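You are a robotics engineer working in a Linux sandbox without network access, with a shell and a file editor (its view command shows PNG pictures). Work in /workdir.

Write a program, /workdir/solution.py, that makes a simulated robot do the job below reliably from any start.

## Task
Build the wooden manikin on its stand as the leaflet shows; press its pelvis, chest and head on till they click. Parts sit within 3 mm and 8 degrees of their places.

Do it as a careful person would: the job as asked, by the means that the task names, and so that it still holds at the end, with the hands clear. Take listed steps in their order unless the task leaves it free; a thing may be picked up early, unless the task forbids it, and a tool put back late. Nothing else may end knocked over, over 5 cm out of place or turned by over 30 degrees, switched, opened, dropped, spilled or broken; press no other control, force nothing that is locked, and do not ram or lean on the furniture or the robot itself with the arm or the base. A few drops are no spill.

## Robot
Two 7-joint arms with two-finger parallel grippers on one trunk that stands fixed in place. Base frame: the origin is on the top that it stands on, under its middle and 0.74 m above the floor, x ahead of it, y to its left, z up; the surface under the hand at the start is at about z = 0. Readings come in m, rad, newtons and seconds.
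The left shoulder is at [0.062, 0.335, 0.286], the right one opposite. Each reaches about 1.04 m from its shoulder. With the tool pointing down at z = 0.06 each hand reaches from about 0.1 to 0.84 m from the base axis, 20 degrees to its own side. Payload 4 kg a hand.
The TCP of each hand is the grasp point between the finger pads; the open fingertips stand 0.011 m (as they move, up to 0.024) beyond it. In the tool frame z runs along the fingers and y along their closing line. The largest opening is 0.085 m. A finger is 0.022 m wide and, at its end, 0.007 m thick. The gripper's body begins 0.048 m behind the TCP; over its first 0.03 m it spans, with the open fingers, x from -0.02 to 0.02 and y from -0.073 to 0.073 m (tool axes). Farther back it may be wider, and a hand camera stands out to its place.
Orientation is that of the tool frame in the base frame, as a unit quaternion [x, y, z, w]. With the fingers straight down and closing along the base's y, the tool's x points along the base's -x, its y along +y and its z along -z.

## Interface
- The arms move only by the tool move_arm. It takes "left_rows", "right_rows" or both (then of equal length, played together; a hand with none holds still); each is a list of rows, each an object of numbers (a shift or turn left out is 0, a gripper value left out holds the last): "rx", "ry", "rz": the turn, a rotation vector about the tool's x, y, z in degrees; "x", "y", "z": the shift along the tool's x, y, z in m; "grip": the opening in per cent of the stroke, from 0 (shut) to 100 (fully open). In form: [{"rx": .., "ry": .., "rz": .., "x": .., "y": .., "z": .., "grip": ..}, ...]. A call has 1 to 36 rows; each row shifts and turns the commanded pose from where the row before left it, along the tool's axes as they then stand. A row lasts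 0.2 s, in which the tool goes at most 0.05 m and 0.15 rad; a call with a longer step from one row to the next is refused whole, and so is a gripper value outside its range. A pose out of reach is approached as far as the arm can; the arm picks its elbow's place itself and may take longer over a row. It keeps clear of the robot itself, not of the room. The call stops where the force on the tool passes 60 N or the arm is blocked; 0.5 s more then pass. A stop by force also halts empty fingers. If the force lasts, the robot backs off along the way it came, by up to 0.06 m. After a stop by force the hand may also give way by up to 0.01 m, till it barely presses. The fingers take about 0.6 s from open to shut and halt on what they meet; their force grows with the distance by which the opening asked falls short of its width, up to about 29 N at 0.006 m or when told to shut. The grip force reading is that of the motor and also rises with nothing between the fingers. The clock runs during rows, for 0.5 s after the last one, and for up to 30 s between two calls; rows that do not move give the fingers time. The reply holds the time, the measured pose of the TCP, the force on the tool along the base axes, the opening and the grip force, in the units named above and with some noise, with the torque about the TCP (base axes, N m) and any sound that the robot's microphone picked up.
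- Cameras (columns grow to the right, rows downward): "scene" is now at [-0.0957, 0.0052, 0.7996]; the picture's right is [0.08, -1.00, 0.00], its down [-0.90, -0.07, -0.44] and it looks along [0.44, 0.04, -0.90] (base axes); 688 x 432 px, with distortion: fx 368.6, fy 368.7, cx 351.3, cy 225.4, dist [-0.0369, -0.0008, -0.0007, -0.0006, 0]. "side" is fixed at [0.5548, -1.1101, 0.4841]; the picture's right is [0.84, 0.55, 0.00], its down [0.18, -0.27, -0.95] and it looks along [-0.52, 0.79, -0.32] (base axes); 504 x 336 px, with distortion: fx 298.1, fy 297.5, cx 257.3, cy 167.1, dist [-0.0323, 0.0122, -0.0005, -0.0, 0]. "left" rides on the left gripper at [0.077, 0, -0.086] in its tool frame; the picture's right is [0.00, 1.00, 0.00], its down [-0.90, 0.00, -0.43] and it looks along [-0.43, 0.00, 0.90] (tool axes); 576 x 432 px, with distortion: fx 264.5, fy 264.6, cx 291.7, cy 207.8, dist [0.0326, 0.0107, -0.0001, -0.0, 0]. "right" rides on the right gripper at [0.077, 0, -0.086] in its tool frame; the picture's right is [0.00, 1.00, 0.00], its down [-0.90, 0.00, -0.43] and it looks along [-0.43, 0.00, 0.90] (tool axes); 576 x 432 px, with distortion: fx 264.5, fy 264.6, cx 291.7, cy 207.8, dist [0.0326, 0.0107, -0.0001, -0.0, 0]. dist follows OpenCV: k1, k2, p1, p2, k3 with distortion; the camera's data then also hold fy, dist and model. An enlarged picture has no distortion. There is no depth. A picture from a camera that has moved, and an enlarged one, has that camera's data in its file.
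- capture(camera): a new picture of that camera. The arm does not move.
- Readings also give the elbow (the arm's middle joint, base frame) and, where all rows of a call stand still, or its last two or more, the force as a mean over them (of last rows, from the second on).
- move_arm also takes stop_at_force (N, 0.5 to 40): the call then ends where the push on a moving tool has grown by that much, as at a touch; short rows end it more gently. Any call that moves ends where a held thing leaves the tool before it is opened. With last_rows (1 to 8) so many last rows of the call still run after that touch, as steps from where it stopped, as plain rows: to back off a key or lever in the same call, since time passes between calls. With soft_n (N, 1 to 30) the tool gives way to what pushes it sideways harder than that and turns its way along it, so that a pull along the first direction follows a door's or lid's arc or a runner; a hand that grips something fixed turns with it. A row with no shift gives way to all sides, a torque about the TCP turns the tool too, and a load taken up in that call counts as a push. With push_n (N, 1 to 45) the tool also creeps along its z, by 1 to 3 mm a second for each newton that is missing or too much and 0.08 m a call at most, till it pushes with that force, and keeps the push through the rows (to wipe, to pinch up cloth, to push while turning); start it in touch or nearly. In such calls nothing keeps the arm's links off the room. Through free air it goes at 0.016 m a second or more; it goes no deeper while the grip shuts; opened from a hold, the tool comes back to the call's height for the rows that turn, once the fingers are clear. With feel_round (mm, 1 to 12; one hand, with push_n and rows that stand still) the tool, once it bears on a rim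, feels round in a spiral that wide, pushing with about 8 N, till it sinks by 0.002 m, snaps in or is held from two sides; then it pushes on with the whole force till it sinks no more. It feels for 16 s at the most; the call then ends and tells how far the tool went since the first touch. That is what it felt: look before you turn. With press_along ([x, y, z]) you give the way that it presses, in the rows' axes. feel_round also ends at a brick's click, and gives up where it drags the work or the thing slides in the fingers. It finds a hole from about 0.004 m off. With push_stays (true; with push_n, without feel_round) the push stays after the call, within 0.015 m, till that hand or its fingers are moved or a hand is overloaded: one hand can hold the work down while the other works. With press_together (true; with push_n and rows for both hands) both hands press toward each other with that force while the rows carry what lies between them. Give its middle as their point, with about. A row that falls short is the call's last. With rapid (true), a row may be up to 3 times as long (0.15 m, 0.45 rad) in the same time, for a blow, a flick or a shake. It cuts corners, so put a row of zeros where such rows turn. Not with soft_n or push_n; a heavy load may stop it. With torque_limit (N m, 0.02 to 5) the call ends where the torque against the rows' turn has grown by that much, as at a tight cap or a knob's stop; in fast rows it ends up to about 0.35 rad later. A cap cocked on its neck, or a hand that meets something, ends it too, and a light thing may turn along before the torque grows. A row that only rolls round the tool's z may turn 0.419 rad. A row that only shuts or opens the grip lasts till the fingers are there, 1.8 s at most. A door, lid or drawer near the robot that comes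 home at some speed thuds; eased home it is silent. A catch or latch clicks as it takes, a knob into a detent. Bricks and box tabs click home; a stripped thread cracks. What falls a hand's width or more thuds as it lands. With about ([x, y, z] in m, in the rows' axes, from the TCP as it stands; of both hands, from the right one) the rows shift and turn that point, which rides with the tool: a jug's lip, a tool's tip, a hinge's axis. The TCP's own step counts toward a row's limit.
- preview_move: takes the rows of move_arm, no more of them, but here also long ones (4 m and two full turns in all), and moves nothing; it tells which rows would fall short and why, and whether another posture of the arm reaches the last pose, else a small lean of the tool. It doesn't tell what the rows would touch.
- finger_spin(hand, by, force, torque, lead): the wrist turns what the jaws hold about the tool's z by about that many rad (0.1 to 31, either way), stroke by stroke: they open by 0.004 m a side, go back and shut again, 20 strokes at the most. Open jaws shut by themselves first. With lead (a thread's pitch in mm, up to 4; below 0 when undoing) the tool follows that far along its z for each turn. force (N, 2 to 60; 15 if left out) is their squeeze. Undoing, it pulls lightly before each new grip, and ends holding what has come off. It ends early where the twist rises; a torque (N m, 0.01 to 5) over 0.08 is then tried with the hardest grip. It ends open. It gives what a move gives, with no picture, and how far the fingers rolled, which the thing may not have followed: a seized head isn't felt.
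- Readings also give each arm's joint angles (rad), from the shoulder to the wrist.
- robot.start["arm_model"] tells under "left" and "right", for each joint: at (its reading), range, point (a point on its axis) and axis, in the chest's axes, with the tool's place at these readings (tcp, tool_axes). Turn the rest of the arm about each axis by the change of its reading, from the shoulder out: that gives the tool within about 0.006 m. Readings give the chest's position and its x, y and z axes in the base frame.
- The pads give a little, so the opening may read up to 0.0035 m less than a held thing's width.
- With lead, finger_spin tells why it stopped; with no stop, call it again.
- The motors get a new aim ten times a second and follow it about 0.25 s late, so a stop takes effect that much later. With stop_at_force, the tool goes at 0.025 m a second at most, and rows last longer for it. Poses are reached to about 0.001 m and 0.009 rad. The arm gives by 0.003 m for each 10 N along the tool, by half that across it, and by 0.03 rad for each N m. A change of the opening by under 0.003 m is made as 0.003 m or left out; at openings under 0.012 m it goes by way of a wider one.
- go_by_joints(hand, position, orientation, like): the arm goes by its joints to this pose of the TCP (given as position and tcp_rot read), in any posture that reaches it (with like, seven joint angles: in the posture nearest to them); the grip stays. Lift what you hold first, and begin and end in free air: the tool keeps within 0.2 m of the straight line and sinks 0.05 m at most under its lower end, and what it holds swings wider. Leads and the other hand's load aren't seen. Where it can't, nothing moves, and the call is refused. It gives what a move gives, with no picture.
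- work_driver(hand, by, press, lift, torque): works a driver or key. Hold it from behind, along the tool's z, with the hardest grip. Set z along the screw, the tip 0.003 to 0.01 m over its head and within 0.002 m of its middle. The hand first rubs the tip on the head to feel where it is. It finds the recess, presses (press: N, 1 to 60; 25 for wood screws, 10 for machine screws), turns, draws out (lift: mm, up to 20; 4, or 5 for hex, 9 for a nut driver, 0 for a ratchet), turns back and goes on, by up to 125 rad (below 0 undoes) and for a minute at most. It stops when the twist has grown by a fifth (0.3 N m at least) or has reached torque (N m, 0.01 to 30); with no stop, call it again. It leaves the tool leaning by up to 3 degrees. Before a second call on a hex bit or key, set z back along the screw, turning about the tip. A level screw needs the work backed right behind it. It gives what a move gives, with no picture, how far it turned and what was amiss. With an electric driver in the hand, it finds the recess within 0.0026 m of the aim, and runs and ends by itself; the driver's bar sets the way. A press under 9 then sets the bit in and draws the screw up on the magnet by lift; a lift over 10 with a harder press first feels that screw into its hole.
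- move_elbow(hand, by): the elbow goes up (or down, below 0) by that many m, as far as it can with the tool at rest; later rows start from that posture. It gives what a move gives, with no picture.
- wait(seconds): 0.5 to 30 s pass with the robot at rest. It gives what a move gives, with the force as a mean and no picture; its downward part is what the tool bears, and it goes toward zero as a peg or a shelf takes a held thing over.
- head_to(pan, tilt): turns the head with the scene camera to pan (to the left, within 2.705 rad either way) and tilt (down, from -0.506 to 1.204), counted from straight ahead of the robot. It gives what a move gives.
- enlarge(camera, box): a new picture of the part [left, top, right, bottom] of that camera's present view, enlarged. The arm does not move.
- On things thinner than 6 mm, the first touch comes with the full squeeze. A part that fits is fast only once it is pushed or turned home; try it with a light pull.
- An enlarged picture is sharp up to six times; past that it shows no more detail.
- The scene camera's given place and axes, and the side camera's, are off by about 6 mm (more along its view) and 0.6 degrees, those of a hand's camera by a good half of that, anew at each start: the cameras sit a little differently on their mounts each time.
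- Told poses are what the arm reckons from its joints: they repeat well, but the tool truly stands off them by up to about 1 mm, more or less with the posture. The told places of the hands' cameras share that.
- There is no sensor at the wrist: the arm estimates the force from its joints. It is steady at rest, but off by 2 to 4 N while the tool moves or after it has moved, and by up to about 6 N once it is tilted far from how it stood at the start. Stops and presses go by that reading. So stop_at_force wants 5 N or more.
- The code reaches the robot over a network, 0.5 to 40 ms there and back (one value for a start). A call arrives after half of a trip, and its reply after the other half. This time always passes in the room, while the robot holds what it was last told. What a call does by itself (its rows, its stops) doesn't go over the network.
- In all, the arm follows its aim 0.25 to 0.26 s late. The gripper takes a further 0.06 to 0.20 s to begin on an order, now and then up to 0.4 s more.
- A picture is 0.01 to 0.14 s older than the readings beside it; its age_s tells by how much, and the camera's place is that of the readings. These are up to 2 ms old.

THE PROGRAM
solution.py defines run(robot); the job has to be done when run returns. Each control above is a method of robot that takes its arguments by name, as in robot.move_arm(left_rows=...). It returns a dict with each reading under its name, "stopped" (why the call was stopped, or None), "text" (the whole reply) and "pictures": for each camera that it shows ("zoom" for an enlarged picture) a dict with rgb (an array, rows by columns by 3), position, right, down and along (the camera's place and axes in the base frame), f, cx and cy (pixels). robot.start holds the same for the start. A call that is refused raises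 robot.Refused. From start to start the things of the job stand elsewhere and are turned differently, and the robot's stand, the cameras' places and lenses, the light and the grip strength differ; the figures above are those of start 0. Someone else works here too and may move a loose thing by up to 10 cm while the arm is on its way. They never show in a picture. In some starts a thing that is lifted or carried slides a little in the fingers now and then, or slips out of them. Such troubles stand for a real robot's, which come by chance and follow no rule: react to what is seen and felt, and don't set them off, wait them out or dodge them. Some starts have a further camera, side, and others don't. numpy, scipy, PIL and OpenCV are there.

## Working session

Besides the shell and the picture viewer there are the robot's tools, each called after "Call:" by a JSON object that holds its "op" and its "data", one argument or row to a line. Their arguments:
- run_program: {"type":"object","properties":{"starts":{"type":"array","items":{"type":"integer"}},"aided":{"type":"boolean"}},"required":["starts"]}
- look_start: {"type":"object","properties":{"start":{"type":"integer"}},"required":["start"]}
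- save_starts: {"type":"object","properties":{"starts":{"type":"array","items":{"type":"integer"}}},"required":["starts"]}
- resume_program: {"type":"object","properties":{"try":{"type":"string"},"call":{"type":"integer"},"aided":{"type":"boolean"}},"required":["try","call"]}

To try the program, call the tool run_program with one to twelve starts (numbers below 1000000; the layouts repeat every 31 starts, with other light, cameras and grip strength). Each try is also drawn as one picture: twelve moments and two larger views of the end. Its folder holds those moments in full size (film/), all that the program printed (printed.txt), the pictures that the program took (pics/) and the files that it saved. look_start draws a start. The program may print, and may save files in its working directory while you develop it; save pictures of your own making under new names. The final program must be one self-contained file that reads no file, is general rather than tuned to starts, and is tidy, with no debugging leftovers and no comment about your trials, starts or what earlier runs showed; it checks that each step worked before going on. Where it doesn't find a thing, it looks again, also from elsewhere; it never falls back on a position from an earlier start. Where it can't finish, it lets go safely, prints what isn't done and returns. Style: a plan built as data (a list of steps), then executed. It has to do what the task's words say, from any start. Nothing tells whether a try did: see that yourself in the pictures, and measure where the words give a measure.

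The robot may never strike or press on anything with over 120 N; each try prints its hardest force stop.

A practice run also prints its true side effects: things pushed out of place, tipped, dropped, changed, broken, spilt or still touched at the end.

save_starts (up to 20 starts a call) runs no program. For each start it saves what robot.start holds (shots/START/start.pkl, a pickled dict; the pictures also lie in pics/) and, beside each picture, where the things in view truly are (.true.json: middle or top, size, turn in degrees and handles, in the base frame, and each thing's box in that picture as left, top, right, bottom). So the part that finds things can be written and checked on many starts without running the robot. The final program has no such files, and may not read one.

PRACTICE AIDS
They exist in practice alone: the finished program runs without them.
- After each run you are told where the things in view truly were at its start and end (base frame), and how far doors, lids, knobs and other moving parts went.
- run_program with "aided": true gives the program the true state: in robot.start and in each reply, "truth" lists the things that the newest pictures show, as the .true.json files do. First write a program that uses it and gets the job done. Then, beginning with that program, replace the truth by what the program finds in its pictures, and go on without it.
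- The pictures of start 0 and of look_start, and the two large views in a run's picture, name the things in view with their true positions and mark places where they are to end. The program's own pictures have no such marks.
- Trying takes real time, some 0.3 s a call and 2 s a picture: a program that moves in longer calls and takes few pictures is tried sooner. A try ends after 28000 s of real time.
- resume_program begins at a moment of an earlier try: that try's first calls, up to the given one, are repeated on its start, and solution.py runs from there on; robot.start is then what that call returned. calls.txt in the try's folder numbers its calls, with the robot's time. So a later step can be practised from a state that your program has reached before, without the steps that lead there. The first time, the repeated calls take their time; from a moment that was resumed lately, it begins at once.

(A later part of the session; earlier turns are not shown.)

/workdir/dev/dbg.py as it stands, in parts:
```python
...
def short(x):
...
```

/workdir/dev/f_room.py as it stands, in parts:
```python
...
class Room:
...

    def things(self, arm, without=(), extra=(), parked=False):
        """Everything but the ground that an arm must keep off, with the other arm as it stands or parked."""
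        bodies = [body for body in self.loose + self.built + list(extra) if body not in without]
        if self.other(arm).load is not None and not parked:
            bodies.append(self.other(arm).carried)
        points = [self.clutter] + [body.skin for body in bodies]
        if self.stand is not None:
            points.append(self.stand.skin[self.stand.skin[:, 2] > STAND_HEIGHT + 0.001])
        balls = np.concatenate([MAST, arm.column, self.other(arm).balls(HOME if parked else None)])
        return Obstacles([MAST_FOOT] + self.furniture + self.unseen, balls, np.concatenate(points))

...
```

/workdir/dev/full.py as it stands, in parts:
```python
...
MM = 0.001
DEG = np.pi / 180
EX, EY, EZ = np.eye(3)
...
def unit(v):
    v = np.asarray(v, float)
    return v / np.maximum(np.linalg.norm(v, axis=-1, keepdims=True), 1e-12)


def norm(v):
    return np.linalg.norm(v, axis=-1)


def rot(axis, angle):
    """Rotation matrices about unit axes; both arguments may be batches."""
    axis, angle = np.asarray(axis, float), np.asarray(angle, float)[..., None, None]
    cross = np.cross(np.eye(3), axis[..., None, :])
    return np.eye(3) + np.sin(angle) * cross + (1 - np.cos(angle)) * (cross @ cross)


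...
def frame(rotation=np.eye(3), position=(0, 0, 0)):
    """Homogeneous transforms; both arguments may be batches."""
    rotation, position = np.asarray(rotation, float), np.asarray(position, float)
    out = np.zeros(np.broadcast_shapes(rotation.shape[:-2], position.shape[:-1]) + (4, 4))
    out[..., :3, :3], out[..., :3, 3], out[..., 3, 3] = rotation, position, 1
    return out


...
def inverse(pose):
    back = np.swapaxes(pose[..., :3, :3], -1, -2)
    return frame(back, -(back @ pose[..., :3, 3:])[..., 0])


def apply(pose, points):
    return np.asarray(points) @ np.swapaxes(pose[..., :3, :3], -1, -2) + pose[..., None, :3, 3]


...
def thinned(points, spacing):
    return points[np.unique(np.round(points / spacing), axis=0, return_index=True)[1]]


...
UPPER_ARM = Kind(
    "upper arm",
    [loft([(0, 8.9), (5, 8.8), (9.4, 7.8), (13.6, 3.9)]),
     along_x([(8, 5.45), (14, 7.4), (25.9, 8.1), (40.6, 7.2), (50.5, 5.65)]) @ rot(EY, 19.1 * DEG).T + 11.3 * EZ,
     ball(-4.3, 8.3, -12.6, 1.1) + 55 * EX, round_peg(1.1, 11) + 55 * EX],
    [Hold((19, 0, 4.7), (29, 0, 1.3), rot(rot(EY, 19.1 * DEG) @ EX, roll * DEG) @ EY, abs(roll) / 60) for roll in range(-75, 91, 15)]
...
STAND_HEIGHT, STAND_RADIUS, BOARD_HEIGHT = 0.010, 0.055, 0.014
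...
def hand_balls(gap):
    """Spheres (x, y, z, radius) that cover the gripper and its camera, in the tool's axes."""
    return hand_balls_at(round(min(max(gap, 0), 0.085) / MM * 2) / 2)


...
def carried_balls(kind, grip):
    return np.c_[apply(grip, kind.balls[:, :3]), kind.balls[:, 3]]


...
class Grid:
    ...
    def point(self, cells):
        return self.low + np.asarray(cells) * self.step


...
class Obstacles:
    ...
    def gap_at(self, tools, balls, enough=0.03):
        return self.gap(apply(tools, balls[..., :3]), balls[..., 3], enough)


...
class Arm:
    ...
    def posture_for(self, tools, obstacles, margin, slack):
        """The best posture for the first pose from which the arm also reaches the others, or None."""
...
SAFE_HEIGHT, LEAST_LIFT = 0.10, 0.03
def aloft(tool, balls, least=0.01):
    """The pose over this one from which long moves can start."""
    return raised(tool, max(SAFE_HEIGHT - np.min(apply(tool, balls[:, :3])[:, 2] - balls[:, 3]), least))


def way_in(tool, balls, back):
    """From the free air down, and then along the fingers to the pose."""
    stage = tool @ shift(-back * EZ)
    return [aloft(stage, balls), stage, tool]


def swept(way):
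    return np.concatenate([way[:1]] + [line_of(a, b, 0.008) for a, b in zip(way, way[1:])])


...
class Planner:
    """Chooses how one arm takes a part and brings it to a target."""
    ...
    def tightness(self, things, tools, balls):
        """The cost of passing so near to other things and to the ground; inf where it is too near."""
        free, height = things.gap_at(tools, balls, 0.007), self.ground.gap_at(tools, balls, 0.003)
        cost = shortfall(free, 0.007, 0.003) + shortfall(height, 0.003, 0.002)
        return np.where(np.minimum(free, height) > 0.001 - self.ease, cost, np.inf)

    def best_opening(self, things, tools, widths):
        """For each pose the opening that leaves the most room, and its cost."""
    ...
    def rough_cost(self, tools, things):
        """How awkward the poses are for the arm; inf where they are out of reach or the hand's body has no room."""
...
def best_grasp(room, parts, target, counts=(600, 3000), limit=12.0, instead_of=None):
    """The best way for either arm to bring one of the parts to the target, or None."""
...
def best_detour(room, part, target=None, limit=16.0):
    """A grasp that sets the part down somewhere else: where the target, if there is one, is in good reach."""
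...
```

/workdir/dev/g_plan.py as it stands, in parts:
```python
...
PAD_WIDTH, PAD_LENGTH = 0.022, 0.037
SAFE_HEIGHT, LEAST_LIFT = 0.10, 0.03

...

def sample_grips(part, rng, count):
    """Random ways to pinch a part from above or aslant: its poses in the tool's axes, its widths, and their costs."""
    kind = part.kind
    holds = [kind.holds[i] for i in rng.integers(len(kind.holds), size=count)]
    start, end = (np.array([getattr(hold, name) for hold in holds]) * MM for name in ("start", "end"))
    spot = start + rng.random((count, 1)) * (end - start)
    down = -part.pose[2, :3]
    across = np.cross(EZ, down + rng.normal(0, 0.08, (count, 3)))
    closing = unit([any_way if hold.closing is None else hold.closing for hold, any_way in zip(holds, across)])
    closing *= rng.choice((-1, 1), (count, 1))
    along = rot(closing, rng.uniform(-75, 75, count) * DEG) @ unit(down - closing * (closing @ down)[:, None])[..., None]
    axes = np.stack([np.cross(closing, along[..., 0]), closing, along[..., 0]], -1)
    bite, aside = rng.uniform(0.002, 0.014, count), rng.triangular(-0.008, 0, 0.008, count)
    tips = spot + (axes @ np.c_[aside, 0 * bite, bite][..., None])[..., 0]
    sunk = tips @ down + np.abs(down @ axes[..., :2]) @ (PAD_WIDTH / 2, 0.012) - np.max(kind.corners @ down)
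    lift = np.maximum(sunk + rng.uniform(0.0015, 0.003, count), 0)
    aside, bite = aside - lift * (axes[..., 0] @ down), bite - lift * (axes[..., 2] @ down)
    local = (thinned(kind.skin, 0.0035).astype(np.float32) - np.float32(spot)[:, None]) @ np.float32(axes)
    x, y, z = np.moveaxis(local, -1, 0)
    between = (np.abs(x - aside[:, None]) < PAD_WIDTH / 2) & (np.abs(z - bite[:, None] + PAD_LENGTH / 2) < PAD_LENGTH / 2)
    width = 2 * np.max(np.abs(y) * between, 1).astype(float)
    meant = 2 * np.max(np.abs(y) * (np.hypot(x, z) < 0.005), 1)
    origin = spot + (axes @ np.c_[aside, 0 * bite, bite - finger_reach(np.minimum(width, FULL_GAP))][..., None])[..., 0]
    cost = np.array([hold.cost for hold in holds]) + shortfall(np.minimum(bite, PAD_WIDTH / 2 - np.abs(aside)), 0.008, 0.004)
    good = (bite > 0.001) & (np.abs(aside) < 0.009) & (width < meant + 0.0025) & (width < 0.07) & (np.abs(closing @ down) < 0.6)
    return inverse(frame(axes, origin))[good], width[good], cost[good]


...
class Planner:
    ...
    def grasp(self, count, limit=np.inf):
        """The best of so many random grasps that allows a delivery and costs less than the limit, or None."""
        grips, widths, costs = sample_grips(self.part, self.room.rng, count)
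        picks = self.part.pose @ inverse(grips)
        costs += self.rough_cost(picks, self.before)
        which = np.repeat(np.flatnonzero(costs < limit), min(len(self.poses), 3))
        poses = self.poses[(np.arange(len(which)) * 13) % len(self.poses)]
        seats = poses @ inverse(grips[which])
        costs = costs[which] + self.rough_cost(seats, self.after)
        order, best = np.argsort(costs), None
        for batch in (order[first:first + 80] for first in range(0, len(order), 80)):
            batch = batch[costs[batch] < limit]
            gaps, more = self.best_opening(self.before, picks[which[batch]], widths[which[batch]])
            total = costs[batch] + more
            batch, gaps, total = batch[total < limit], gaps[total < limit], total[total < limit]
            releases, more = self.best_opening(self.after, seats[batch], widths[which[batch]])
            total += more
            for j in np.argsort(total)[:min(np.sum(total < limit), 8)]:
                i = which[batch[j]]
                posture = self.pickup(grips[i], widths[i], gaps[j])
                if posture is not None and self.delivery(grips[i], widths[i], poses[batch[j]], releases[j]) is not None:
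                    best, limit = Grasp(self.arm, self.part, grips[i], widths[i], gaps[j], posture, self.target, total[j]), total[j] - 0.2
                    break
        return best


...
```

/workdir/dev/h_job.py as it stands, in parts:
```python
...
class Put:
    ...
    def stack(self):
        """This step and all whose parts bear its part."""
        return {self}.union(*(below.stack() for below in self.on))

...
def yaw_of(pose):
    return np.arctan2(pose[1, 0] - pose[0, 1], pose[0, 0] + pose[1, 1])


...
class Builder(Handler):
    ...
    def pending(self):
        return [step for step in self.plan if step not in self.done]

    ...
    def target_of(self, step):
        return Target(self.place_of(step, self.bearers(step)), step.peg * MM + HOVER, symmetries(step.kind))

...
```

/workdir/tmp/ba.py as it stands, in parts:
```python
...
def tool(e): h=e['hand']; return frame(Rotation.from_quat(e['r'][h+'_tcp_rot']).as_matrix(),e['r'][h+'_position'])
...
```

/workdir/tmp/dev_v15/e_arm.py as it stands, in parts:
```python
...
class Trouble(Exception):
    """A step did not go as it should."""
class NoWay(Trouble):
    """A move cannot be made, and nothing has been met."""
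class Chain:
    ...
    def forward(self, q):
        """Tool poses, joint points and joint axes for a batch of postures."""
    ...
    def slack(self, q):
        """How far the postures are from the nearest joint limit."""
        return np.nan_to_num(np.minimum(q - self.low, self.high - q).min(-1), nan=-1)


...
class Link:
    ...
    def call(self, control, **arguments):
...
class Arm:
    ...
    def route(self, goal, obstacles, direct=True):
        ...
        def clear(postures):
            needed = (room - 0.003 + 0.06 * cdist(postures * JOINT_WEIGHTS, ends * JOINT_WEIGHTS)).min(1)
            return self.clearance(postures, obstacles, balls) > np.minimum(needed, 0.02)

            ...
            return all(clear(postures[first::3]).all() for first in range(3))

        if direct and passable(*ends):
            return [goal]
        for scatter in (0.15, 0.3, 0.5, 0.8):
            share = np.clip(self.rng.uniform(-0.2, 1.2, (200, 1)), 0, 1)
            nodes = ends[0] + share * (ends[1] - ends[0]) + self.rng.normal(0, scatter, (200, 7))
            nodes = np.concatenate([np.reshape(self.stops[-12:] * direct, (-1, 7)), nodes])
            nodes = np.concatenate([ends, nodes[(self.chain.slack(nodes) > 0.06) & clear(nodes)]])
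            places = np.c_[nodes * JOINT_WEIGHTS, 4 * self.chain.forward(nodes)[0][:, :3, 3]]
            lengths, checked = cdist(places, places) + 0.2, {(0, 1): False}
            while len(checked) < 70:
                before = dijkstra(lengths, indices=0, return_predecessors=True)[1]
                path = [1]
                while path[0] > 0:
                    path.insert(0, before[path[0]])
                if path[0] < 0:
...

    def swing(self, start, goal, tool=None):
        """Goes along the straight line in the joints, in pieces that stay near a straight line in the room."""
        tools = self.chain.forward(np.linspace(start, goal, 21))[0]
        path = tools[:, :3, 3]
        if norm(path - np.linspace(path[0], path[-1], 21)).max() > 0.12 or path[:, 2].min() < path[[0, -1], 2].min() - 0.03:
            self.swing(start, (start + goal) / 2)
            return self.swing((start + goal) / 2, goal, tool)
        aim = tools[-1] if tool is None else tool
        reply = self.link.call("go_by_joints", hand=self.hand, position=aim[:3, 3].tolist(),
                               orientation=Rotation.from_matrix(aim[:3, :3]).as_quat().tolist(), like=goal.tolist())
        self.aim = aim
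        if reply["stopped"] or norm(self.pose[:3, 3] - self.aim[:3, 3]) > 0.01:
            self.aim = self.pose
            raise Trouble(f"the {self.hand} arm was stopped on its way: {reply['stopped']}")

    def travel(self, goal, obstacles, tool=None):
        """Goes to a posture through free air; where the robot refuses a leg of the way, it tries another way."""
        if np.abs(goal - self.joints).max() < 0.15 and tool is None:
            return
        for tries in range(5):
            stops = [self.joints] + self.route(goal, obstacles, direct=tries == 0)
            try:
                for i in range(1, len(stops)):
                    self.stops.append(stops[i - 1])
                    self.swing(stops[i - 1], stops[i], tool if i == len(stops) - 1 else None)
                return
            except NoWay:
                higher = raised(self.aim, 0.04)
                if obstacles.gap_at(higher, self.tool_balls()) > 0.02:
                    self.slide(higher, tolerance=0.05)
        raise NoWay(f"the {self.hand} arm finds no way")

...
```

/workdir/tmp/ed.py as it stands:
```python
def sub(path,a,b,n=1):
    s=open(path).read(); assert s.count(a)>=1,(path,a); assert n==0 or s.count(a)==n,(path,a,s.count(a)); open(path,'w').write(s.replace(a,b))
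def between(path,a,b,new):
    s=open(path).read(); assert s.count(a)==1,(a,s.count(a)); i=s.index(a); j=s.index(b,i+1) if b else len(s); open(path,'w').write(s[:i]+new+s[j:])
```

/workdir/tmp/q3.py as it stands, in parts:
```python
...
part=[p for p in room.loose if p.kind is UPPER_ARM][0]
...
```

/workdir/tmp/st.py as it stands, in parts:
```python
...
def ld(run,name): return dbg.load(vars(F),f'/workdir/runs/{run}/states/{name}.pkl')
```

```bash
cd /workdir && cat dev/c_vision.py dev/d_survey.py; cat tmp/st.py tmp/ed.py tmp/L.sh tmp/q1.py tmp/q3.py
```

```text
from b_shapes import *


# ---------------------------------------------------------------- measuring in pictures

@dataclass(eq=False)
class Body:
    """A thing of some kind at a pose."""
    kind: Kind
    pose: np.ndarray

    @property
    def middle(self):
        return place(self.pose, self.kind.middle)

    @property
    def skin(self):
        return apply(self.pose, self.kind.skin)


def told_pose(picture):
    axes = np.c_[picture["right"], picture["down"], picture["along"]]
    return frame(Rotation.from_matrix(axes).as_matrix(), picture["position"])


def sample(image, pixels):
    pixels = np.asarray(pixels, np.float32)
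    return cv2.remap(image, pixels[..., 0], pixels[..., 1], cv2.INTER_LINEAR, borderMode=cv2.BORDER_REPLICATE)


def hidden(eye, points, balls, margin=0.0015):
    """Which points lie behind one of the spheres, as seen from the eye."""
    to, radii = balls[:, :3] - eye, balls[:, 3] + margin
    outside = norm(to) > radii + 0.01
    to, radii = to[outside], radii[outside]
    along = unit(points - eye) @ to.T
    crossed = np.sum(to ** 2, 1) - along ** 2 < radii ** 2
    return (crossed & (along > 0) & (along - radii < norm(points - eye)[:, None])).any(1)


class View:
    """An undistorted picture, where it was taken from, and the spheres that may have stood in its way."""

    def __init__(self, picture, pose, tint, screens):
        self.rgb, self.focal, self.centre = picture["rgb"], picture["f"], np.array([picture["cx"], picture["cy"]])
        self.pose, self.tint, self.screens = pose, tint, screens
        self.size = np.array(self.rgb.shape[1::-1])

    @property
    def channels(self):
        return cv2.split(cv2.GaussianBlur(self.rgb.astype(np.float32), (0, 0), 0.8))

    @cached_property
    def light(self):
        return np.log(sum(self.channels) / 3 + 8)

    @property
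    def hues(self):
        """Red against blue and red against green, counted from the table's colour."""
        red, green, blue = (np.log(channel + 8) for channel in self.channels)
        return red - blue - np.float32(self.tint[0]), red - green - np.float32(self.tint[1])

    @cached_property
    def wood(self):
        glare = np.clip((self.channels[0] - 225) / 25, 0, 1)
        return np.clip((self.hues[0] * (1 + glare) - 0.12) / 0.32, 0, 1)

    @cached_property
    def warmth(self):
        red, _, blue = self.channels
        return red - blue * np.float32(np.exp(self.tint[0] + 0.05))

    @cached_property
    def open(self):
        """1 where the robot does not block the view of the table."""
        pixels = np.stack(np.meshgrid(*(np.linspace(0, n - 1, n // 6) for n in self.size)), -1)
        rays = np.c_[(pixels.reshape(-1, 2) - self.centre) / self.focal, np.ones(pixels.size // 2)] @ self.pose[:3, :3].T
        eye = self.pose[:3, 3]
        blocked = hidden(eye, eye + rays * (eye[2] / np.maximum(-rays[:, 2:], 0.05)), self.screens, 0.003)
        blocked = cv2.resize(blocked.reshape(pixels.shape[:2]).astype(np.float32), tuple(self.size))
        return (blocked < 0.05).astype(np.float32)

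    def within(self, pose):
        """The same view in the axes of a pose."""
        view, back = copy(self), inverse(pose)
        view.pose, view.screens = back @ self.pose, np.c_[apply(back, self.screens[:, :3]), self.screens[:, 3]]
        return view

    def project(self, points):
        local = apply(inverse(self.pose), points)
        return local[..., :2] / np.maximum(local[..., 2:], 0.01) * self.focal + self.centre

    def shows(self, points, border=5):
        pixels = self.project(points)
        return ((pixels > border) & (pixels < self.size - 1 - border)).all(-1)

    def pixel_size(self, point):
        return abs(place(inverse(self.pose), point)[2]) / self.focal

    def flatten(self, image, grid, height):
        """The image as it lies on a level plane; 0 outside the picture."""
        camera = np.array([[self.focal, 0, self.centre[0]], [0, self.focal, self.centre[1]], [0, 0, 1]])
        plane = np.array([[0, grid.step, grid.low[0]], [grid.step, 0, grid.low[1]], [0, 0, height], [0, 0, 1]])
        return cv2.warpPerspective(image, camera @ inverse(self.pose)[:3] @ plane, grid.shape[::-1],
                                   flags=cv2.INTER_LINEAR | cv2.WARP_INVERSE_MAP)

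    def silhouette(self, bodies):
        mask = np.zeros(self.rgb.shape[:2], np.uint8)
        for body in bodies:
            if self.shows(body.middle[None], -body.kind.radius / self.pixel_size(body.middle))[0]:
                for piece in body.kind.pieces:
                    hull = cv2.convexHull(self.project(apply(body.pose, piece)).astype(np.float32))
                    cv2.fillConvexPoly(mask, np.round(hull * 16).astype(np.int32), 1, shift=4)
        return mask


class Grid:
    """A level raster: rows run along x, columns along y."""

    def __init__(self, low, high, step):
        self.low, self.step = np.array(low[:2]), step
        self.shape = tuple(int(n) + 1 for n in (np.array(high[:2]) - self.low) / step)

    def point(self, cells):
        return self.low + np.asarray(cells) * self.step


def outline(view, body, covered):
    """Points of a part's outline and their outward normals in the picture, where no wood lies beside them."""
    points, normals = [], []
    spacing = max(2.5, 0.0008 / view.pixel_size(body.middle))
    for piece in body.kind.pieces:
        corners = apply(body.pose, piece)
        pixels = view.project(corners)
        ring = cv2.convexHull(pixels.astype(np.float32), returnPoints=False)[:, 0]
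        ring = np.r_[ring, ring[0]]
        sides = np.diff(pixels[ring], axis=0)
        run = np.r_[0, np.cumsum(norm(sides))]
        at = np.arange(spacing / 2, min(run[-1], 4000), spacing)
        side = np.searchsorted(run, at) - 1
        share = ((at - run[side]) / (run[side + 1] - run[side]))[:, None]
        points.append(corners[ring[side]] * (1 - share) + corners[ring[side + 1]] * share)
        normals.append(unit(sides[side])[:, ::-1] * (1, -1))
    points, normals = np.concatenate(points), np.concatenate(normals)
    if not len(points):
        return points, normals
    beside = view.project(points)[:, None] + normals[:, None] * np.array([2.5, 5])[:, None]
    free = sample(covered | view.silhouette([body]), beside).max(1) == 0
    return points[free], normals[free]


def wood_edges(view, pixels, normals, reach):
    """How far along each normal the wood ends, and whether it does so within reach."""
    steps = np.arange(-reach - 5, reach + 6)
    probes = pixels[:, None] + steps[:, None] * normals[:, None]
    wood, warmth = sample(view.wood, probes), sample(view.warmth, probes)
    drop, slope = wood[:, 3:-7] - wood[:, 7:-3], warmth[:, :-2] - warmth[:, 2:]
    each = np.arange(len(pixels))
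    rough = np.argmax(drop - 0.25 * np.abs(steps[5:-5]) / reach, 1)
    near = rough[:, None] + np.arange(1, 8)
    best = near[each, np.argmax(slope[each[:, None], near], 1)]
    before, peak, after = (slope[each, best + i] for i in (-1, 0, 1))
    fine = np.clip(0.5 * (before - after) / np.minimum(before - 2 * peak + after, -1e-6), -1, 1)
    return steps[best + 1] + fine, (drop[each, rough] > 0.4) & (peak > 3)


def veiled(view, pixels, normals):
    """Where an edge could not show: the wood goes on behind it, or it lies in deep shade."""
    probes = pixels[:, None] + np.array([-4, 4, 7])[:, None] * normals[:, None]
    wood, light = sample(view.wood, probes), sample(view.light, probes)
    return (wood[:, 0] > 0.4) & (wood[:, 1:].max(1) > 0.4) | (light[:, 0] < np.log(48))


def mark_outline(view, stand, covered):
    """Points and normals of the two white soles drawn on the stand, where no part lies on them."""
    points = apply(stand.pose, SOLE_MARKS)
    pixels = view.project(points)
    normals = unit(np.roll(pixels, -1, 1) - np.roll(pixels, 1, 1))[..., ::-1] * (1, -1)
    free = sample(cv2.dilate(covered, np.ones((7, 7), np.uint8)), pixels) == 0
    return points[free], normals[free]


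def white_lines(view, pixels, normals, reach):
    """How far along each normal a thin bright line lies, and whether there is one within reach."""
    flank = 8
    steps = np.arange(-2 * reach - flank, 2 * reach + flank + 1) / 2
    light = sample(view.light, pixels[:, None] + steps[:, None] * normals[:, None])
    ridge = light[:, flank:-flank] - np.maximum(light[:, :-2 * flank], light[:, 2 * flank:])
    each, best, height = np.arange(len(pixels)), ridge.argmax(1) + flank, ridge.max(1)
    around = best[:, None] + np.arange(-flank, flank + 1)
    weight = np.maximum(light[each[:, None], around] - (light[each, best] - 0.6 * height)[:, None], 1e-9)
    return np.sum(weight * steps[around], 1) / weight.sum(1), height > 0.15


def spread(shift_mm, turn_deg):
    return np.r_[np.broadcast_to(shift_mm, 3) * MM, np.broadcast_to(turn_deg, 3) * DEG]


@dataclass
class Fit:
    bodies: list
    views: list
    counts: np.ndarray          # outline points in sight, for each view and body
    hits: np.ndarray            # those of them that lie on an edge in the picture
    misses: np.ndarray          # those that don't, though an edge would show there
    covariance: np.ndarray

    def support(self, index=0):
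        """The share of a body's outline that the pictures bear out."""
        return self.hits[:, index].sum() / max(self.counts[:, index].sum(), 1)

    def accord(self, index=0):
        """The same, as far as the pictures can tell; it tends to a half where they tell little."""
        return (self.hits[:, index].sum() + 6) / (self.hits[:, index].sum() + self.misses[:, index].sum() + 12)

    def merit(self):
        return self.hits[:, 0].sum() - 1.5 * self.misses[:, 0].sum()

    def doubt(self, point):
        """How unsure it is where the first body's point lies beside the second body, the worst way along the level."""
        rate = np.hstack([sign * np.c_[np.eye(3), np.cross(point - body.pose[:3, 3], np.eye(3))] for sign, body in zip((1, -1), self.bodies)])[:2]
        return np.sqrt(np.linalg.eigvalsh(rate @ self.covariance[:12, :12] @ rate.T)[-1])


def fit(views, bodies, spreads, others=(), reach=0.004, rounds=7):
    """Moves the bodies, and each camera a little, till their outlines lie on the edges in the pictures."""
    now, cameras = [copy(body) for body in bodies], [copy(view) for view in views]
    prior = 1 / np.concatenate(list(spreads) + [spread(0.7, 0.08)] * len(views)) ** 2
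    covered = [view.silhouette(others) for view in views]
    counts, hits, misses = np.zeros((3, len(views), len(bodies)))
    for width in np.geomspace(reach, 0.0008, rounds - 1).tolist() + [0.0008]:
        moved = np.concatenate([offset(a.pose, b.pose) for a, b in zip(now + cameras, list(bodies) + list(views))])
        square, pull = np.diag(prior), -prior * moved
        for v, view in enumerate(cameras):
            for b, body in enumerate(now):
                trace, search = (mark_outline, white_lines) if body.kind is STAND else (outline, wood_edges)
                beside = [other for other in now if other is not body and other.kind is not STAND]
                points, normals = trace(view, body, covered[v] | view.silhouette(beside))
                seen = view.shows(points) & ~hidden(view.pose[:3, 3], points, view.screens)
                points, normals = points[seen], normals[seen]
                counts[v, b], hits[v, b], misses[v, b] = len(points), 0, 0
                if len(points) < 4:
                    continue
                pixel = view.pixel_size(body.middle)
                span = int(np.clip(width / pixel, 2, 60))
                pixels = view.project(points)
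                gaps, found = search(views[v], pixels, normals, span)
                met = found & (np.abs(gaps) < max(1.0, 0.0004 / pixel))
                hits[v, b], misses[v, b] = met.sum(), np.sum(~met & ~veiled(views[v], pixels, normals))
                scale = max(0.5, 0.00012 / pixel, span / 5)
                weights = found / (1 + (gaps / scale) ** 2) / (2 * scale) ** 2
                local = apply(inverse(view.pose), points)
                slope = np.c_[normals, -np.sum(normals * local[:, :2], 1) / local[:, 2]] * view.focal / local[:, 2:]
                slope = slope @ view.pose[:3, :3].T
                rate = np.c_[slope, np.cross(points - body.pose[:3, 3], slope),
                             -slope, -np.cross(points - view.pose[:3, 3], slope)]
                columns = np.r_[6 * b + np.arange(6), 6 * (len(bodies) + v) + np.arange(6)]
                square[np.ix_(columns, columns)] += rate.T @ (rate * weights[:, None])
                pull[columns] += rate.T @ (weights * gaps)
        for thing, step in zip(now + cameras, np.linalg.solve(square, pull).reshape(-1, 6)):
            thing.pose = nudged(thing.pose, step)
    return Fit(now, cameras, counts, hits, misses, np.linalg.inv(square))


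def match_marks(view, guess, turns):
    """The stand's pose from its white soles, looked for within 3 cm of a guess; None if they aren't there."""
    grid = Grid(guess[:3, 3] - 0.075, guess[:3, 3] + 0.075, 0.0005)
    ridges = cv2.morphologyEx(view.flatten(view.light, grid, STAND_HEIGHT), cv2.MORPH_TOPHAT, np.ones((7, 7), np.uint8))
    ridges = cv2.GaussianBlur(np.minimum(ridges, 0.5), (0, 0), 2)
    best = (0, None)
    for turn in turns:
        pose = frame(rot(EZ, turn) @ guess[:3, :3])
        pattern = np.zeros((181, 181), np.float32)
        cv2.polylines(pattern, np.round(apply(pose, SOLE_MARKS)[..., 1::-1] / grid.step + 90).astype(np.int32), True, 1, 2)
        scores = cv2.matchTemplate(ridges, cv2.GaussianBlur(pattern, (0, 0), 2), cv2.TM_CCOEFF_NORMED)
        if scores.max() > best[0]:
            pose[:3, 3] = *grid.point(np.array(np.unravel_index(scores.argmax(), scores.shape)) + 90), STAND_HEIGHT
            best = (scores.max(), pose)
    if best[0] < 0.4:
        return None
    between = shift(SOLE_MARKS.mean((0, 1)))
    twins = best[1], best[1] @ between @ frame(rot(EZ, np.pi)) @ inverse(between)
    nearer = min(twins, key=lambda twin: norm(twin[:3, 3] - guess[:3, 3]) if len(turns) > 1 else 0)
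    result = fit([view], [Body(STAND, nearer)], [spread(8, 2)], reach=0.003)
    return result.bodies[0].pose if result.support() > 0.6 and result.hits.sum() > 60 else None


def dark_discs(view, grid):
    """The likeliest places of the stand: dark discs of its size with a brighter ring round them."""
    light = view.flatten(view.light, grid, STAND_HEIGHT)
    known = view.flatten(view.open, grid, STAND_HEIGHT) > 0.99
    span = np.arange(-18, 19) * grid.step
    radius = np.hypot(*np.meshgrid(span, span))

    def mean(image, patch):
        return cv2.filter2D(image.astype(np.float32), -1, (patch / patch.sum()).astype(np.float32))

    disc, ring = radius < STAND_RADIUS - 0.004, (radius > STAND_RADIUS + 0.004) & (radius < STAND_RADIUS + 0.016)
    contrast = (mean(light, ring) - mean(light, disc)) * (mean(known, disc | ring) > 0.97)
    peaks = np.argwhere((contrast == ndimage.maximum_filter(contrast, 15)) & (contrast > 0.2))
    return grid.point(peaks[np.argsort(-contrast[tuple(peaks.T)])[:4]])
from c_vision import *


# ---------------------------------------------------------------- finding the parts

def turn_onto(a, b):
    """The least rotation that takes direction a to b."""
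    across = np.cross(a, b)
    return rot(unit(across) if norm(across) > 1e-9 else unit(np.cross(a, EX + 0.1 * EY)), angle_between(a, b))


def layers(views, image_of, without=()):
    """For each view an image and its weight, which is nil where the robot or a known part is in the way."""
    weights = [view.open * (1 - cv2.dilate(view.silhouette(without), np.ones((5, 5), np.uint8))) for view in views]
    return [(view, cv2.merge([image_of(view) * weight, weight])) for view, weight in zip(views, weights)]


def blend(stack, grid, height):
    """The mean of such images on a level plane; it fades where fewer than three views show the place."""
    total = sum(view.flatten(image, grid, height) for view, image in stack)
    return total[..., 0] / np.maximum(total[..., 1], 2.4)


def find_boards(views, grid, parts):
    """The green peg boards as boxes, and points of their short pegs and their thick post."""
    green = blend(layers(views, lambda view: np.minimum(view.hues[1], 0.05), parts), grid, BOARD_HEIGHT) < -0.08
    green = cv2.morphologyEx(green.astype(np.uint8), cv2.MORPH_OPEN, np.ones((5, 5), np.uint8))
    boxes, inside = [], np.zeros(grid.shape, np.uint8)
    for contour in cv2.findContours(green, cv2.RETR_EXTERNAL, cv2.CHAIN_APPROX_SIMPLE)[0]:
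        middle, size, angle = cv2.minAreaRect(contour[:, 0, ::-1].astype(np.float32))
        if 0.01 < cv2.contourArea(contour) * grid.step ** 2 < 0.06:
            boxes.append((frame(rot(EZ, angle * DEG), (*grid.point(middle), 0)), np.r_[np.array(size) * grid.step / 2 + 0.001, BOARD_HEIGHT]))
            cv2.fillConvexPoly(inside, np.int32(cv2.boxPoints((middle, np.array(size) - 8, angle))[:, ::-1]), 1)
    brown = blend(layers(views, lambda view: np.minimum(view.hues[1] + 0.15, 0.25), parts), grid, BOARD_HEIGHT + 0.004)
    labels, count = ndimage.label((brown > 0.14) & (inside > 0))
    points = [np.zeros((0, 3))]
    for spots in (grid.point(np.argwhere(labels == i + 1)) for i in range(count)):
        top = 0.028 if 22 < len(spots) < 90 else 0.007
        points += [np.c_[spots, np.full(len(spots), BOARD_HEIGHT + height)] for height in np.arange(top, 0, -0.0035)]
    return boxes, np.concatenate(points)


def find_leaflet(views, stand):
    """The leaflet behind the stand as a leaning box, by its bright lower edge; None if that doesn't show."""
    grid = Grid(stand.pose[:3, 3] + (0.13, -0.4, 0), stand.pose[:3, 3] + (0.37, 0.4, 0), 0.002)
    rises = []
    for view in views:
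        light, known = view.flatten(view.light, grid, 0), view.flatten(view.open, grid, 0) > 0.99
        known = known[4:] & known[:-4]
        rises.append([np.clip(light[4:] - light[:-4], -0.3, 0.3) * known, known])
    rise, count = np.sum(rises, 0)
    rise, best = np.float32(rise / np.maximum(count, 1)), (0.07, None)
    for yaw in np.arange(-14, 14.1, 0.5) * DEG:
        span = np.arange(-100, 101)
        line = np.zeros((53, 201), np.float32)
        line[np.round(26 - span * np.tan(yaw)).astype(int), span + 100] = 1 / 201
        scores = cv2.matchTemplate(rise, line, cv2.TM_CCORR)
        if scores.max() > best[0]:
            foot = grid.point(np.array(np.unravel_index(scores.argmax(), scores.shape)) + (28, 100))
            best = scores.max(), frame(rot(EZ, yaw) @ rot(EY, 19.5 * DEG), (*foot, 0))
    return None if best[1] is None else (best[1] @ shift((0.1, 0, 0.137)), np.array([0.105, 0.23, 0.15]))


class Hull:
    """The cells over the table that look like wood in all views, the known parts left aside."""

    def __init__(self, views, grid, known):
        self.grid, stack = grid, layers(views, lambda view: view.wood, known)
        self.value = np.stack([np.clip(100 * blend(stack, grid, (level + 0.5) * grid.step) - 75, -30, 10).astype(np.int8)
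                               for level in range(52)], -1)

    def points(self, cells):
        return np.c_[self.grid.point(cells[:, :2]), (cells[:, 2] + 0.5) * self.grid.step]

    def lumps(self):
        """The cells of each connected lump that stands on something."""
        labels, _ = ndimage.label(self.value > 0)
        found = [np.argwhere(labels[box] == i + 1) + [side.start for side in box]
                 for i, box in enumerate(ndimage.find_objects(labels)) if box[2].start < 12]
        return sorted((cells for cells in found if len(cells) > 15), key=len, reverse=True)

    def guesses(self, cells, kinds):
        """Ways in which parts might lie within a lump, the best first."""
        low, high = cells.min(0) - (30, 30, 0), cells.max(0) + (31, 31, 0)
        block = np.full((*(high - low)[:2], 60), -30, np.int8)
        a, b = np.maximum(low[:2], 0), np.minimum(high[:2], self.grid.shape)
        block[a[0] - low[0]:b[0] - low[0], a[1] - low[1]:b[1] - low[1], :52] = self.value[a[0]:b[0], a[1]:b[1]]
        spots = np.unique(cells[:, :2], axis=0) - low[:2]
        spots = spots[::1 + len(spots) // 2000]
        spots = np.concatenate([np.c_[spots, np.full(len(spots), lift)] for lift in (0, 4, 7)])
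        strides = np.array(block.strides)
        starts = spots @ strides
        found = []
        for kind in kinds:
            if len(cells) * self.grid.step ** 3 < 0.4 * kind.volume:
                continue
            for down in kind.rests:
                lying = turn_onto(down, -EZ)
                heights = (kind.corners - kind.middle) @ lying[2]
                if np.ptp(heights) > (high[2] + 6) * self.grid.step:
                    continue
                yaws = np.arange(0, 360, 10) if down[2] > -0.999 else np.arange(0, 360 / (kind.turns or 360), 10)
                turns = rot(EZ, yaws * DEG) @ lying
                points = (kind.core - kind.middle) @ np.swapaxes(turns, 1, 2) - heights.min() * EZ
                shifts = np.floor(points / self.grid.step + (0.5, 0.5, 0)).astype(int) @ strides
                scores = np.array([block.take(starts + each[:, None], mode="clip").sum(0, np.int16) for each in shifts])
                best = scores.max(1)
                for _ in range(2):
                    i = best.argmax()
                    if best[i] > 0:
                        spot = spots[scores[i].argmax()]
                        middle = np.r_[self.grid.point(spot[:2] + low[:2]), spot[2] * self.grid.step - heights.min()]
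                        found.append((best[i], Body(kind, frame(turns[i], middle - turns[i] @ kind.middle))))
                    best[np.abs(wrap((yaws - yaws[i]) * DEG)) < 100 * DEG] = 0
        return sorted(found, key=lambda guess: -guess[0])


def slack_at_rest(body):
    """How far a part that lies about may be from a rough guess."""
    return spread(3, (1, 1, 15) if body.pose[2, 2] > 0.999 else 15)


def seeing(views, body):
    """The views that show most of a part."""
    points = apply(body.pose, body.kind.core[::4])
    shares = np.array([np.mean(view.shows(points) & ~hidden(view.pose[:3, 3], points, view.screens)) for view in views])
    return [views[i] for i in np.argsort(-shares)[:8] if shares[i] > 0.4]


def identify(views, guesses, others):
    """The best fit of several guesses at one part, or None if the pictures bear none of them out."""
    best = (0.55, None)
    for guess in guesses:
        result = fit(seeing(views, guess), [guess], [slack_at_rest(guess)], others, 0.004, 6)
        merit = result.support() + 0.03 * (guess.pose[2, 2] > 0.999)
        if merit > best[0] and result.hits.sum() > 60:
            best = merit, result
    return best[1]


def find_parts(views, grid, wanted, known):
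    """The parts of the wanted kinds that lie about, and points of whatever other wood is there."""
    found = []
    while True:
        hull, before = Hull(views, grid, known + found), len(found)
        lumps = hull.lumps()
        for cells in lumps:
            missing = [kind for kind in KINDS if wanted.count(kind) > sum(body.kind is kind for body in found)]
            guesses = hull.guesses(cells, missing)
            result = identify(views, [guess for score, guess in guesses[:8] if score > 0.6 * guesses[0][0]], known + found)
            if result is not None:
                found.append(result.bodies[0])
        if len(found) == before:
            return found, hull.points(np.concatenate([np.zeros((0, 3), int)] + lumps))
import sys,time; sys.path.insert(0,'/workdir/dev')
import numpy as np, full as F, dbg
from full import *
def ld(run,name): return dbg.load(vars(F),f'/workdir/runs/{run}/states/{name}.pkl')
def sub(path,a,b,n=1):
    s=open(path).read(); assert s.count(a)>=1,(path,a); assert n==0 or s.count(a)==n,(path,a,s.count(a)); open(path,'w').write(s.replace(a,b))
def between(path,a,b,new):
    s=open(path).read(); assert s.count(a)==1,(a,s.count(a)); i=s.index(a); j=s.index(b,i+1) if b else len(s); open(path,'w').write(s[:i]+new+s[j:])
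#!/bin/bash
awk -v a=$2 -v b=$3 '{c=substr($2,2)+0; if(c>=a && c<=b) print}' runs/$1/log.txt | grep -v "^.\{12\} *\(check_load\|choose\|let_go\|settle \|sight\|free_hands\|note\|bring\)" | cut -c1-${4:-200}
from st import *
b=ld('016_start11','s986'); room=b.room
part=[p for p in room.loose if p.kind is UPPER_ARM][0]; print(part.middle,part.pose)
for arm in room.arms:
    g,w,c=sample_grips(part,room.rng,3000); picks=part.pose@inverse(g)
    step=b.pending()[0]
    P=Planner(room,arm,part,b.target_of(step))
    wr=arm.within_reach(picks); print(arm.hand,len(g),'reach',wr.sum(), 'stretch',np.percentile(norm(place(picks,-arm.chain.wrist*EZ)-arm.chain.shoulder),[0,10,50,90,100]))
    body=P.before.plus([TABLE]).gap_at(picks,HAND_BODY,0.005)>0.004; print('body',body.sum(),(body&wr).sum())
    rp=np.isfinite(arm.rough_postures(picks,READY,SWIVELS[::2],0.1)[1].min(1)); print('post',rp.sum(),(rp&wr&body).sum())
    ok=np.flatnonzero(rp&wr&body)
    if len(ok):
        gaps,cost=P.best_opening(P.before,picks[ok],w[ok]); print('open',np.isfinite(cost).sum(),np.sort(cost)[:5])
        good=[ (P.pickup(g[i],w[i],gp) is not None) for i,gp,cc in zip(ok,gaps,cost) if np.isfinite(cc)][:200]; print('pickup',sum(good),len(good))
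print(room.arms[1].column, room.arms[1].balls(HOME))
from st import *
b=ld('016_start11','s986'); room=b.room
part=[p for p in room.loose if p.kind is UPPER_ARM][0]
np.set_printoptions(precision=1)
print('pose',part.pose[:3,3]*1e3,'lowest',part.skin[:,2].min()*1e3)
for arm in room.arms:
    g,w,c=sample_grips(part,room.rng,6000); picks=part.pose@inverse(g)
    P=Planner(room,arm,part,b.target_of(b.pending()[0]))
    rc=P.rough_cost(picks,P.before)
    balls=np.array([hand_balls(x+0.005) for x in w])
    h=P.ground.gap_at(picks,balls,0.003); t=Obstacles([TABLE]).gap_at(picks,balls,0.003)
    print(arm.hand,len(g),'ground ok',(h>0.001).sum(),'table ok',(t>0.001).sum(),'rough ok',np.isfinite(rc).sum())
    tips=place(inverse(g),(0,0,0.02))
    for i in np.flatnonzero(h>0.001)[:6]: print('  G',tips[i]*1e3,picks[i,:3,2]*100,rc[i],1e3*P.before.gap_at(picks[i],HAND_BODY))
    for i in np.flatnonzero(np.isfinite(rc))[:6]: print('  R',tips[i]*1e3,picks[i,:3,2]*100,h[i]*1e3,t[i]*1e3)
```

```bash
cd /workdir && cp -r dev tmp/dev_v16 && cat > tmp/e1.py <<'EOF'
from ed import *
between('/workdir/dev/e_arm.py','    def swing(self','    def travel(self','''    def jump(self, tool, posture):
        reply = self.link.call("go_by_joints", hand=self.hand, position=tool[:3, 3].tolist(),
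                               orientation=Rotation.from_matrix(tool[:3, :3]).as_quat().tolist(), like=posture.tolist())
        self.aim = tool
        if reply["stopped"] or norm(self.pose[:3, 3] - tool[:3, 3]) > 0.01:
            self.aim = self.pose
            raise Trouble(f"the {self.hand} arm was stopped on its way: {reply['stopped']}")

    def swing(self, start, goal, tool=None):
        """Goes along the straight line in the joints, in pieces that stay near a straight line in the room and that the robot accepts."""
        if np.abs(self.joints - start).max() > 0.5:
            raise NoWay(f"the {self.hand} arm has taken another posture")
        tools = self.chain.forward(np.linspace(start, goal, 21))[0]
        path = tools[:, :3, 3]
        if norm(path - np.linspace(path[0], path[-1], 21)).max() < 0.12 and path[:, 2].min() > path[[0, -1], 2].min() - 0.03:
            try:
                return self.jump(tools[-1] if tool is None else tool, goal)
            except NoWay:
                if np.abs(goal - start).max() < 0.2:
                    raise
        self.swing(start, (start + goal) / 2)
        self.swing((start + goal) / 2, goal, tool)

''')
sub('/workdir/dev/e_arm.py',"nodes[(self.chain.slack(nodes) > 0.06) & clear(nodes)]","nodes[(self.chain.slack(nodes) > 0.06) & (nodes[:, 1] > -0.55) & (np.abs(nodes[:, 5]) < 1.85) & clear(nodes)]")
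sub('/workdir/dev/f_room.py','''    def things(self, arm''','''    def floor(self, points):
        """The height of the table, a board or the stand's disc under or just beside each point."""
        height = STAND_HEIGHT * (norm((points - self.stand.pose[:3, 3])[..., :2]) < STAND_RADIUS + 0.002)
        for pose, half in self.boards:
            height = np.maximum(height, BOARD_HEIGHT * (np.abs(apply(inverse(pose), points))[..., :2] < half[:2] + 0.002).all(-1))
        return height

    def things(self, arm''')
between('/workdir/dev/g_plan.py','def sample_grips(','    between = (np','''def sample_grips(room, part, count):
    """Random ways to pinch a part from above or aslant: its poses in the tool's axes, its widths, and their costs."""
    kind, rng = part.kind, room.rng
    holds = [kind.holds[i] for i in rng.integers(len(kind.holds), size=count)]
    start, end = (np.array([getattr(hold, name) for hold in holds]) * MM for name in ("start", "end"))
    spot = start + rng.random((count, 1)) * (end - start)
    down = -part.pose[2, :3]
    across = np.cross(EZ, down + 0.08 * rng.standard_t(2, (count, 3)))
    closing = unit([any_way if hold.closing is None else hold.closing for hold, any_way in zip(holds, across)])
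    closing *= rng.choice((-1, 1), (count, 1))
    along = rot(closing, rng.uniform(-75, 75, count) * DEG) @ unit(down - closing * (closing @ down)[:, None])[..., None]
    axes = np.stack([np.cross(closing, along[..., 0]), closing, along[..., 0]], -1)
    local = (thinned(kind.skin, 0.0035).astype(np.float32) - np.float32(spot)[:, None]) @ np.float32(axes)
    x, y, z = np.moveaxis(local, -1, 0)
    meant = 2 * np.max(np.abs(y) * (np.hypot(x, z) < 0.005), 1)
    bite, aside = rng.uniform(0.002, 0.014, count), rng.triangular(-0.008, 0, 0.008, count)
    tips = np.c_[aside, 0 * bite, bite][:, None] + FINGERTIPS + np.sign(FINGERTIPS) * EY * meant[:, None, None] / 2
    tips = apply(part.pose @ frame(axes, spot), tips)
    sunk = np.max(room.floor(tips) - tips[..., 2], 1)
    lift = np.maximum(sunk + rng.uniform(0.0015, 0.003, count), 0) / np.maximum(1 - (closing @ down) ** 2, 0.5)
    aside, bite = aside - lift * (axes[..., 0] @ down), bite - lift * (axes[..., 2] @ down)
''')
sub('/workdir/dev/g_plan.py','''    meant = 2 * np.max(np.abs(y) * (np.hypot(x, z) < 0.005), 1)
    origin''','    origin')
sub('/workdir/dev/g_plan.py','SAFE_HEIGHT, LEAST','FINGERTIPS = np.array([(x * PAD_WIDTH / 2, y, 0) for x in (-1, 1) for y in (-0.011, -0.001, 0.001, 0.011)])\nSAFE_HEIGHT, LEAST')
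sub('/workdir/dev/g_plan.py','sample_grips(self.part, self.room.rng, count)','sample_grips(self.room, self.part, count)')
EOF
cd tmp && python e1.py && cd .. && python dev/build.py && cd tmp && sed -i 's/sample_grips(part,room.rng,/sample_grips(room,part,/' q1.py q3.py && time python q1.py 2>&1 | head -30 && python q3.py
```

```text
2171 lines
[ 0.15 -0.34  0.02] [[ 0.16  0.91 -0.37  0.14]
 [-0.98  0.12 -0.15 -0.32]
 [-0.09  0.39  0.92  0.02]
 [ 0.    0.    0.    1.  ]]
left 391 reach 192 stretch [0.38 0.42 0.74 0.96 1.01]
body 11 5
post 190 5
open 3 [0.75 0.78 1.02  inf  inf]
pickup 0 3
right 406 reach 130 stretch [0.06 0.08 0.21 0.34 0.39]
body 12 1
post 125 1
open 0 [inf]
pickup 0 0
[[ 0.06 -0.33  0.    0.05]
 [ 0.06 -0.33  0.03  0.05]
 [ 0.06 -0.33  0.05  0.05]
 [ 0.06 -0.33  0.08  0.05]
 [ 0.06 -0.33  0.1   0.05]
 [ 0.06 -0.33  0.13  0.05]
 [ 0.06 -0.33  0.16  0.05]
 [ 0.06 -0.33  0.18  0.05]
 [ 0.06 -0.33  0.21  0.06]
 [ 0.06 -0.33  0.23  0.06]
 [ 0.06 -0.33  0.26  0.06]
 [ 0.06 -0.33  0.29  0.06]] [[ 0.18 -0.65  0.48  0.02]
 [ 0.19 -0.66  0.5   0.02]
 [ 0.17 -0.62  0.49  0.02]
 [ 0.18 -0.64  0.52  0.04]
 [ 0.26 -0.61  0.5   0.02]
pose [ 141.9 -316.5   18.2] lowest 0.8063566976176106
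left 753 ground ok 512 table ok 658 rough ok 7
  G [25.5 -1.1  6.7] [ 47.9 -57.9 -66. ] inf -60.001642593627075
  G [28.1 -1.7  8.2] [ 43.4 -67.1 -60.1] inf -65.95392891200787
  G [15.9 -0.9  9.3] [ 49.7  55.2 -67. ] inf -62.82859923407258
  G [19.4  0.   7. ] [ 35.9  21.  -90.9] inf -57.48675307166428
  G [23.6  0.4  4.6] [ 16.5  -0.6 -98.6] inf -67.41909957559939
  G [31.1  0.   5.7] [ 31.5 -80.8 -49.8] inf -29.956396528142623
  R [26.   1.2  4.5] [-12.1  10.1 -98.7] 0.9435430710184618 3.0
  R [33.3  4.9  2.8] [-14.5 -64.2 -75.3] -5.064948413255734 3.0
  R [30.3  5.9  4.4] [  2.7 -77.3 -63.4] -5.167525544076659 3.0
  R [-0.1  0.  13. ] [ -1.8 -85.  -52.7] -4.9614893109101095 3.0
  R [30.8  5.8  4.2] [ -4.7 -72.3 -68.9] -4.746318963745323 3.0
  R [29.8  5.6  4.5] [ -2.  -74.2 -67. ] -4.751410088739826 3.0
right 723 ground ok 474 table ok 632 rough ok 8
  G [19.6  1.5 10.5] [-11.6  84.  -53. ] inf -72.7683375346022
  G [14.2 -0.5  4.2] [  9.   28.3 -95.5] inf -21.151981611122224
  G [-2.5  0.9  7.3] [ 35.9   8.4 -93. ] inf -97.4683702780862
  G [27.  -0.7  4.7] [ 57.2 -24.7 -78.3] inf -73.1312893546414
  G [17.4 -0.4  7. ] [ 28.   88.5 -37.1] inf -96.08740668657843
  G [22.4  0.   3.2] [ 26.4  55.5 -78.9] inf -29.882160385278006
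  R [23.2  0.1  3.4] [-48.3  41.3 -77.2] -4.812491892978651 3.0
  R [22.1  4.1  6.2] [-69.3  35.1 -63. ] -3.69459683484931 3.0
  R [ 0.9 -0.3 13.1] [ -4.2 -87.6 -48. ] 1.2692871956784482 3.0
  R [ 0.  -0.  13.8] [ -2.7 -86.  -51. ] -7.25758207747345 3.0
  R [25.   1.1  3.8] [-48.6  42.4 -76.5] -3.6119552595512823 3.0
  R [22.8  3.4  5.5] [-69.4  35.7 -62.5] -4.6830435143401905 3.0
real	0m1.322s
user	0m1.568s
sys	0m0.300s
```

```bash
cd /workdir/tmp && cat > q5.py <<'EOF'
from st import *
b=ld('016_start11','s986'); room=b.room
step=b.pending()[0]; target=b.target_of(step)
parts=[p for p in room.loose if p.kind is step.kind]; print(step,[p.middle for p in parts])
for i in range(3):
    t=time.time(); g=best_grasp(room,parts,target); print('direct',dbg.short(g),time.time()-t)
    t=time.time(); g=best_detour(room,parts[0],target); print('detour',dbg.short(g),time.time()-t)
EOF
python q5.py; grep -n "PRINT" ../runs/016_start11/log.txt | head; grep -n "upper arm@" ../runs/016_start11/log.txt | head -8 | cut -c1-200
```

```text
put on the right upper arm [array([ 0.15, -0.34,  0.02])]
direct  0.3876070976257324
detour  20.329800367355347
direct  0.1335761547088623
detour  20.830523252487183
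direct  0.12600421905517578
detour  19.94116973876953
459:  947 c954  PRINT Trouble at 'put on the right upper arm': the upper arm does not get to its place.
584: 1334 c1191 PRINT Trouble at 'put on the right upper arm': the upper arm does not get to its place.
665: 1580 c1338 PRINT Trouble at 'put on the right upper arm': the left hand was stopped: stopped in row 2 (left hand): the held thing left the tool; the commanded pose is now the measured one.
786: 1973 c1551 PRINT Trouble at 'put on the right upper arm': the right arm was stopped on its way: stopped (right hand): the held thing left the tool; the commanded pose is now the measured one.
910: 2344 c1771 PRINT Trouble at 'put on the right upper arm': the upper arm does not get to its place.
981: 2537 c1886 PRINT Trouble at 'put on the right upper arm': the left arm was stopped on its way: stopped (left hand): the held thing left the tool; the commanded pose is now the measured one.
1023: 2647 c1954 PRINT Trouble at 'put on the right upper arm': the left arm was stopped on its way: stopped (left hand): the held thing left the tool; the commanded pose is now the measured one.
1026: 2649 c1957 PRINT Not done: put on the right upper arm; put on the left forearm; put on the right forearm; look the figure over; take the hands away.
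324:  542 c708   pick G(right upper arm@[250.72 313.22   7.3 ] w16.1 gap30.1 cost1.3 z[ 0.02  0.07 -1.  ] rise16)
345:  567 c746    note put on the left upper arm upper arm@[249.57 -74.72 247.93]
```

```bash
cd /workdir/tmp && cat > q6.py <<'EOF'
from st import *
b=ld('016_start11','s986'); room=b.room
part=[p for p in room.loose if p.kind is UPPER_ARM][0]
np.set_printoptions(precision=1)
print([ (p[:3,3]*1e3,np.degrees(yaw_of(p)),h*1e3) for p,h in room.boards]); print([dbg.short(p) for p in room.loose]); print(room.stand.pose[:3,3])
for arm in room.arms:
  for ease in (0,1):
    g,w,c=sample_grips(room,part,40000); picks=part.pose@inverse(g)
    P=Planner(room,arm,part,b.target_of(b.pending()[0]),ease=ease)
    rc=P.rough_cost(picks,P.before); ok=np.flatnonzero(np.isfinite(rc))
    gaps,cost=P.best_opening(P.before,picks[ok],w[ok]); k=np.isfinite(cost); ok,gaps,cost=ok[k],gaps[k],cost[k]
    why=Counter()
    for i,gap,cc in list(zip(ok,gaps,cost))[:150]:
        grip,width=g[i],w[i]; tool,hand=picks[i],hand_balls(gap); way=way_in(tool,hand,0.045)
        both=np.concatenate([hand_balls(width),carried_balls(part.kind,grip)]); lift=[tool,aloft(tool,both,LEAST_LIFT)]
        if P.tightness(P.before,swept(way),hand).max()==np.inf: why['way']+=1
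        elif P.carrying.gap_at(swept(lift),hand_balls(width)).min()<0.001: why['lift']+=1
        elif min(P.before.gap_at(way[0],hand),P.carrying.gap_at(lift[1],both))<0.012: why['top']+=1
        elif arm.posture_for(np.array(way+lift),P.carrying,0.004-P.ease,P.slack) is None: why['posture']+=1
        else:
            why['ok']+=1
            if why['ok']<4: print('   ',tool[:3,2]*100,c[i],rc[i],cc)
    print(arm.hand,ease,len(g),np.isfinite(rc).sum(),len(ok),why)
EOF
python q6.py; ls ../runs/016_start11 | head -30
```

```text
[(array([282. , 178.7,   0. ]), np.float64(90.0), array([102.,  91.,  14.])), (array([ 247.7, -262.1,    0. ]), np.float64(68.96248626708984), array([102.2,  91.5,  14. ]))]
['upper arm@[ 146.1 -343.3   16.2]', 'forearm@[432.3 207.7  38. ]', 'forearm@[ 307.9 -127.8   39.4]']
[ 0.2 -0.   0. ]
left 0 4887 58 22 Counter({'top': 21, 'lift': 1})
left 1 4861 63 22 Counter({'top': 19, 'lift': 3})
right 0 4964 35 12 Counter({'top': 9, 'way': 3})
right 1 4893 52 23 Counter({'top': 20, 'lift': 2, 'way': 1})
calls.txt
film
film.png
fits
log.txt
pics
printed.txt
solution.py
states
sv1.pkl
sv2.pkl
sv3.pkl
sv4.pkl
sv5.pkl
sv6.pkl
sv7.pkl
```

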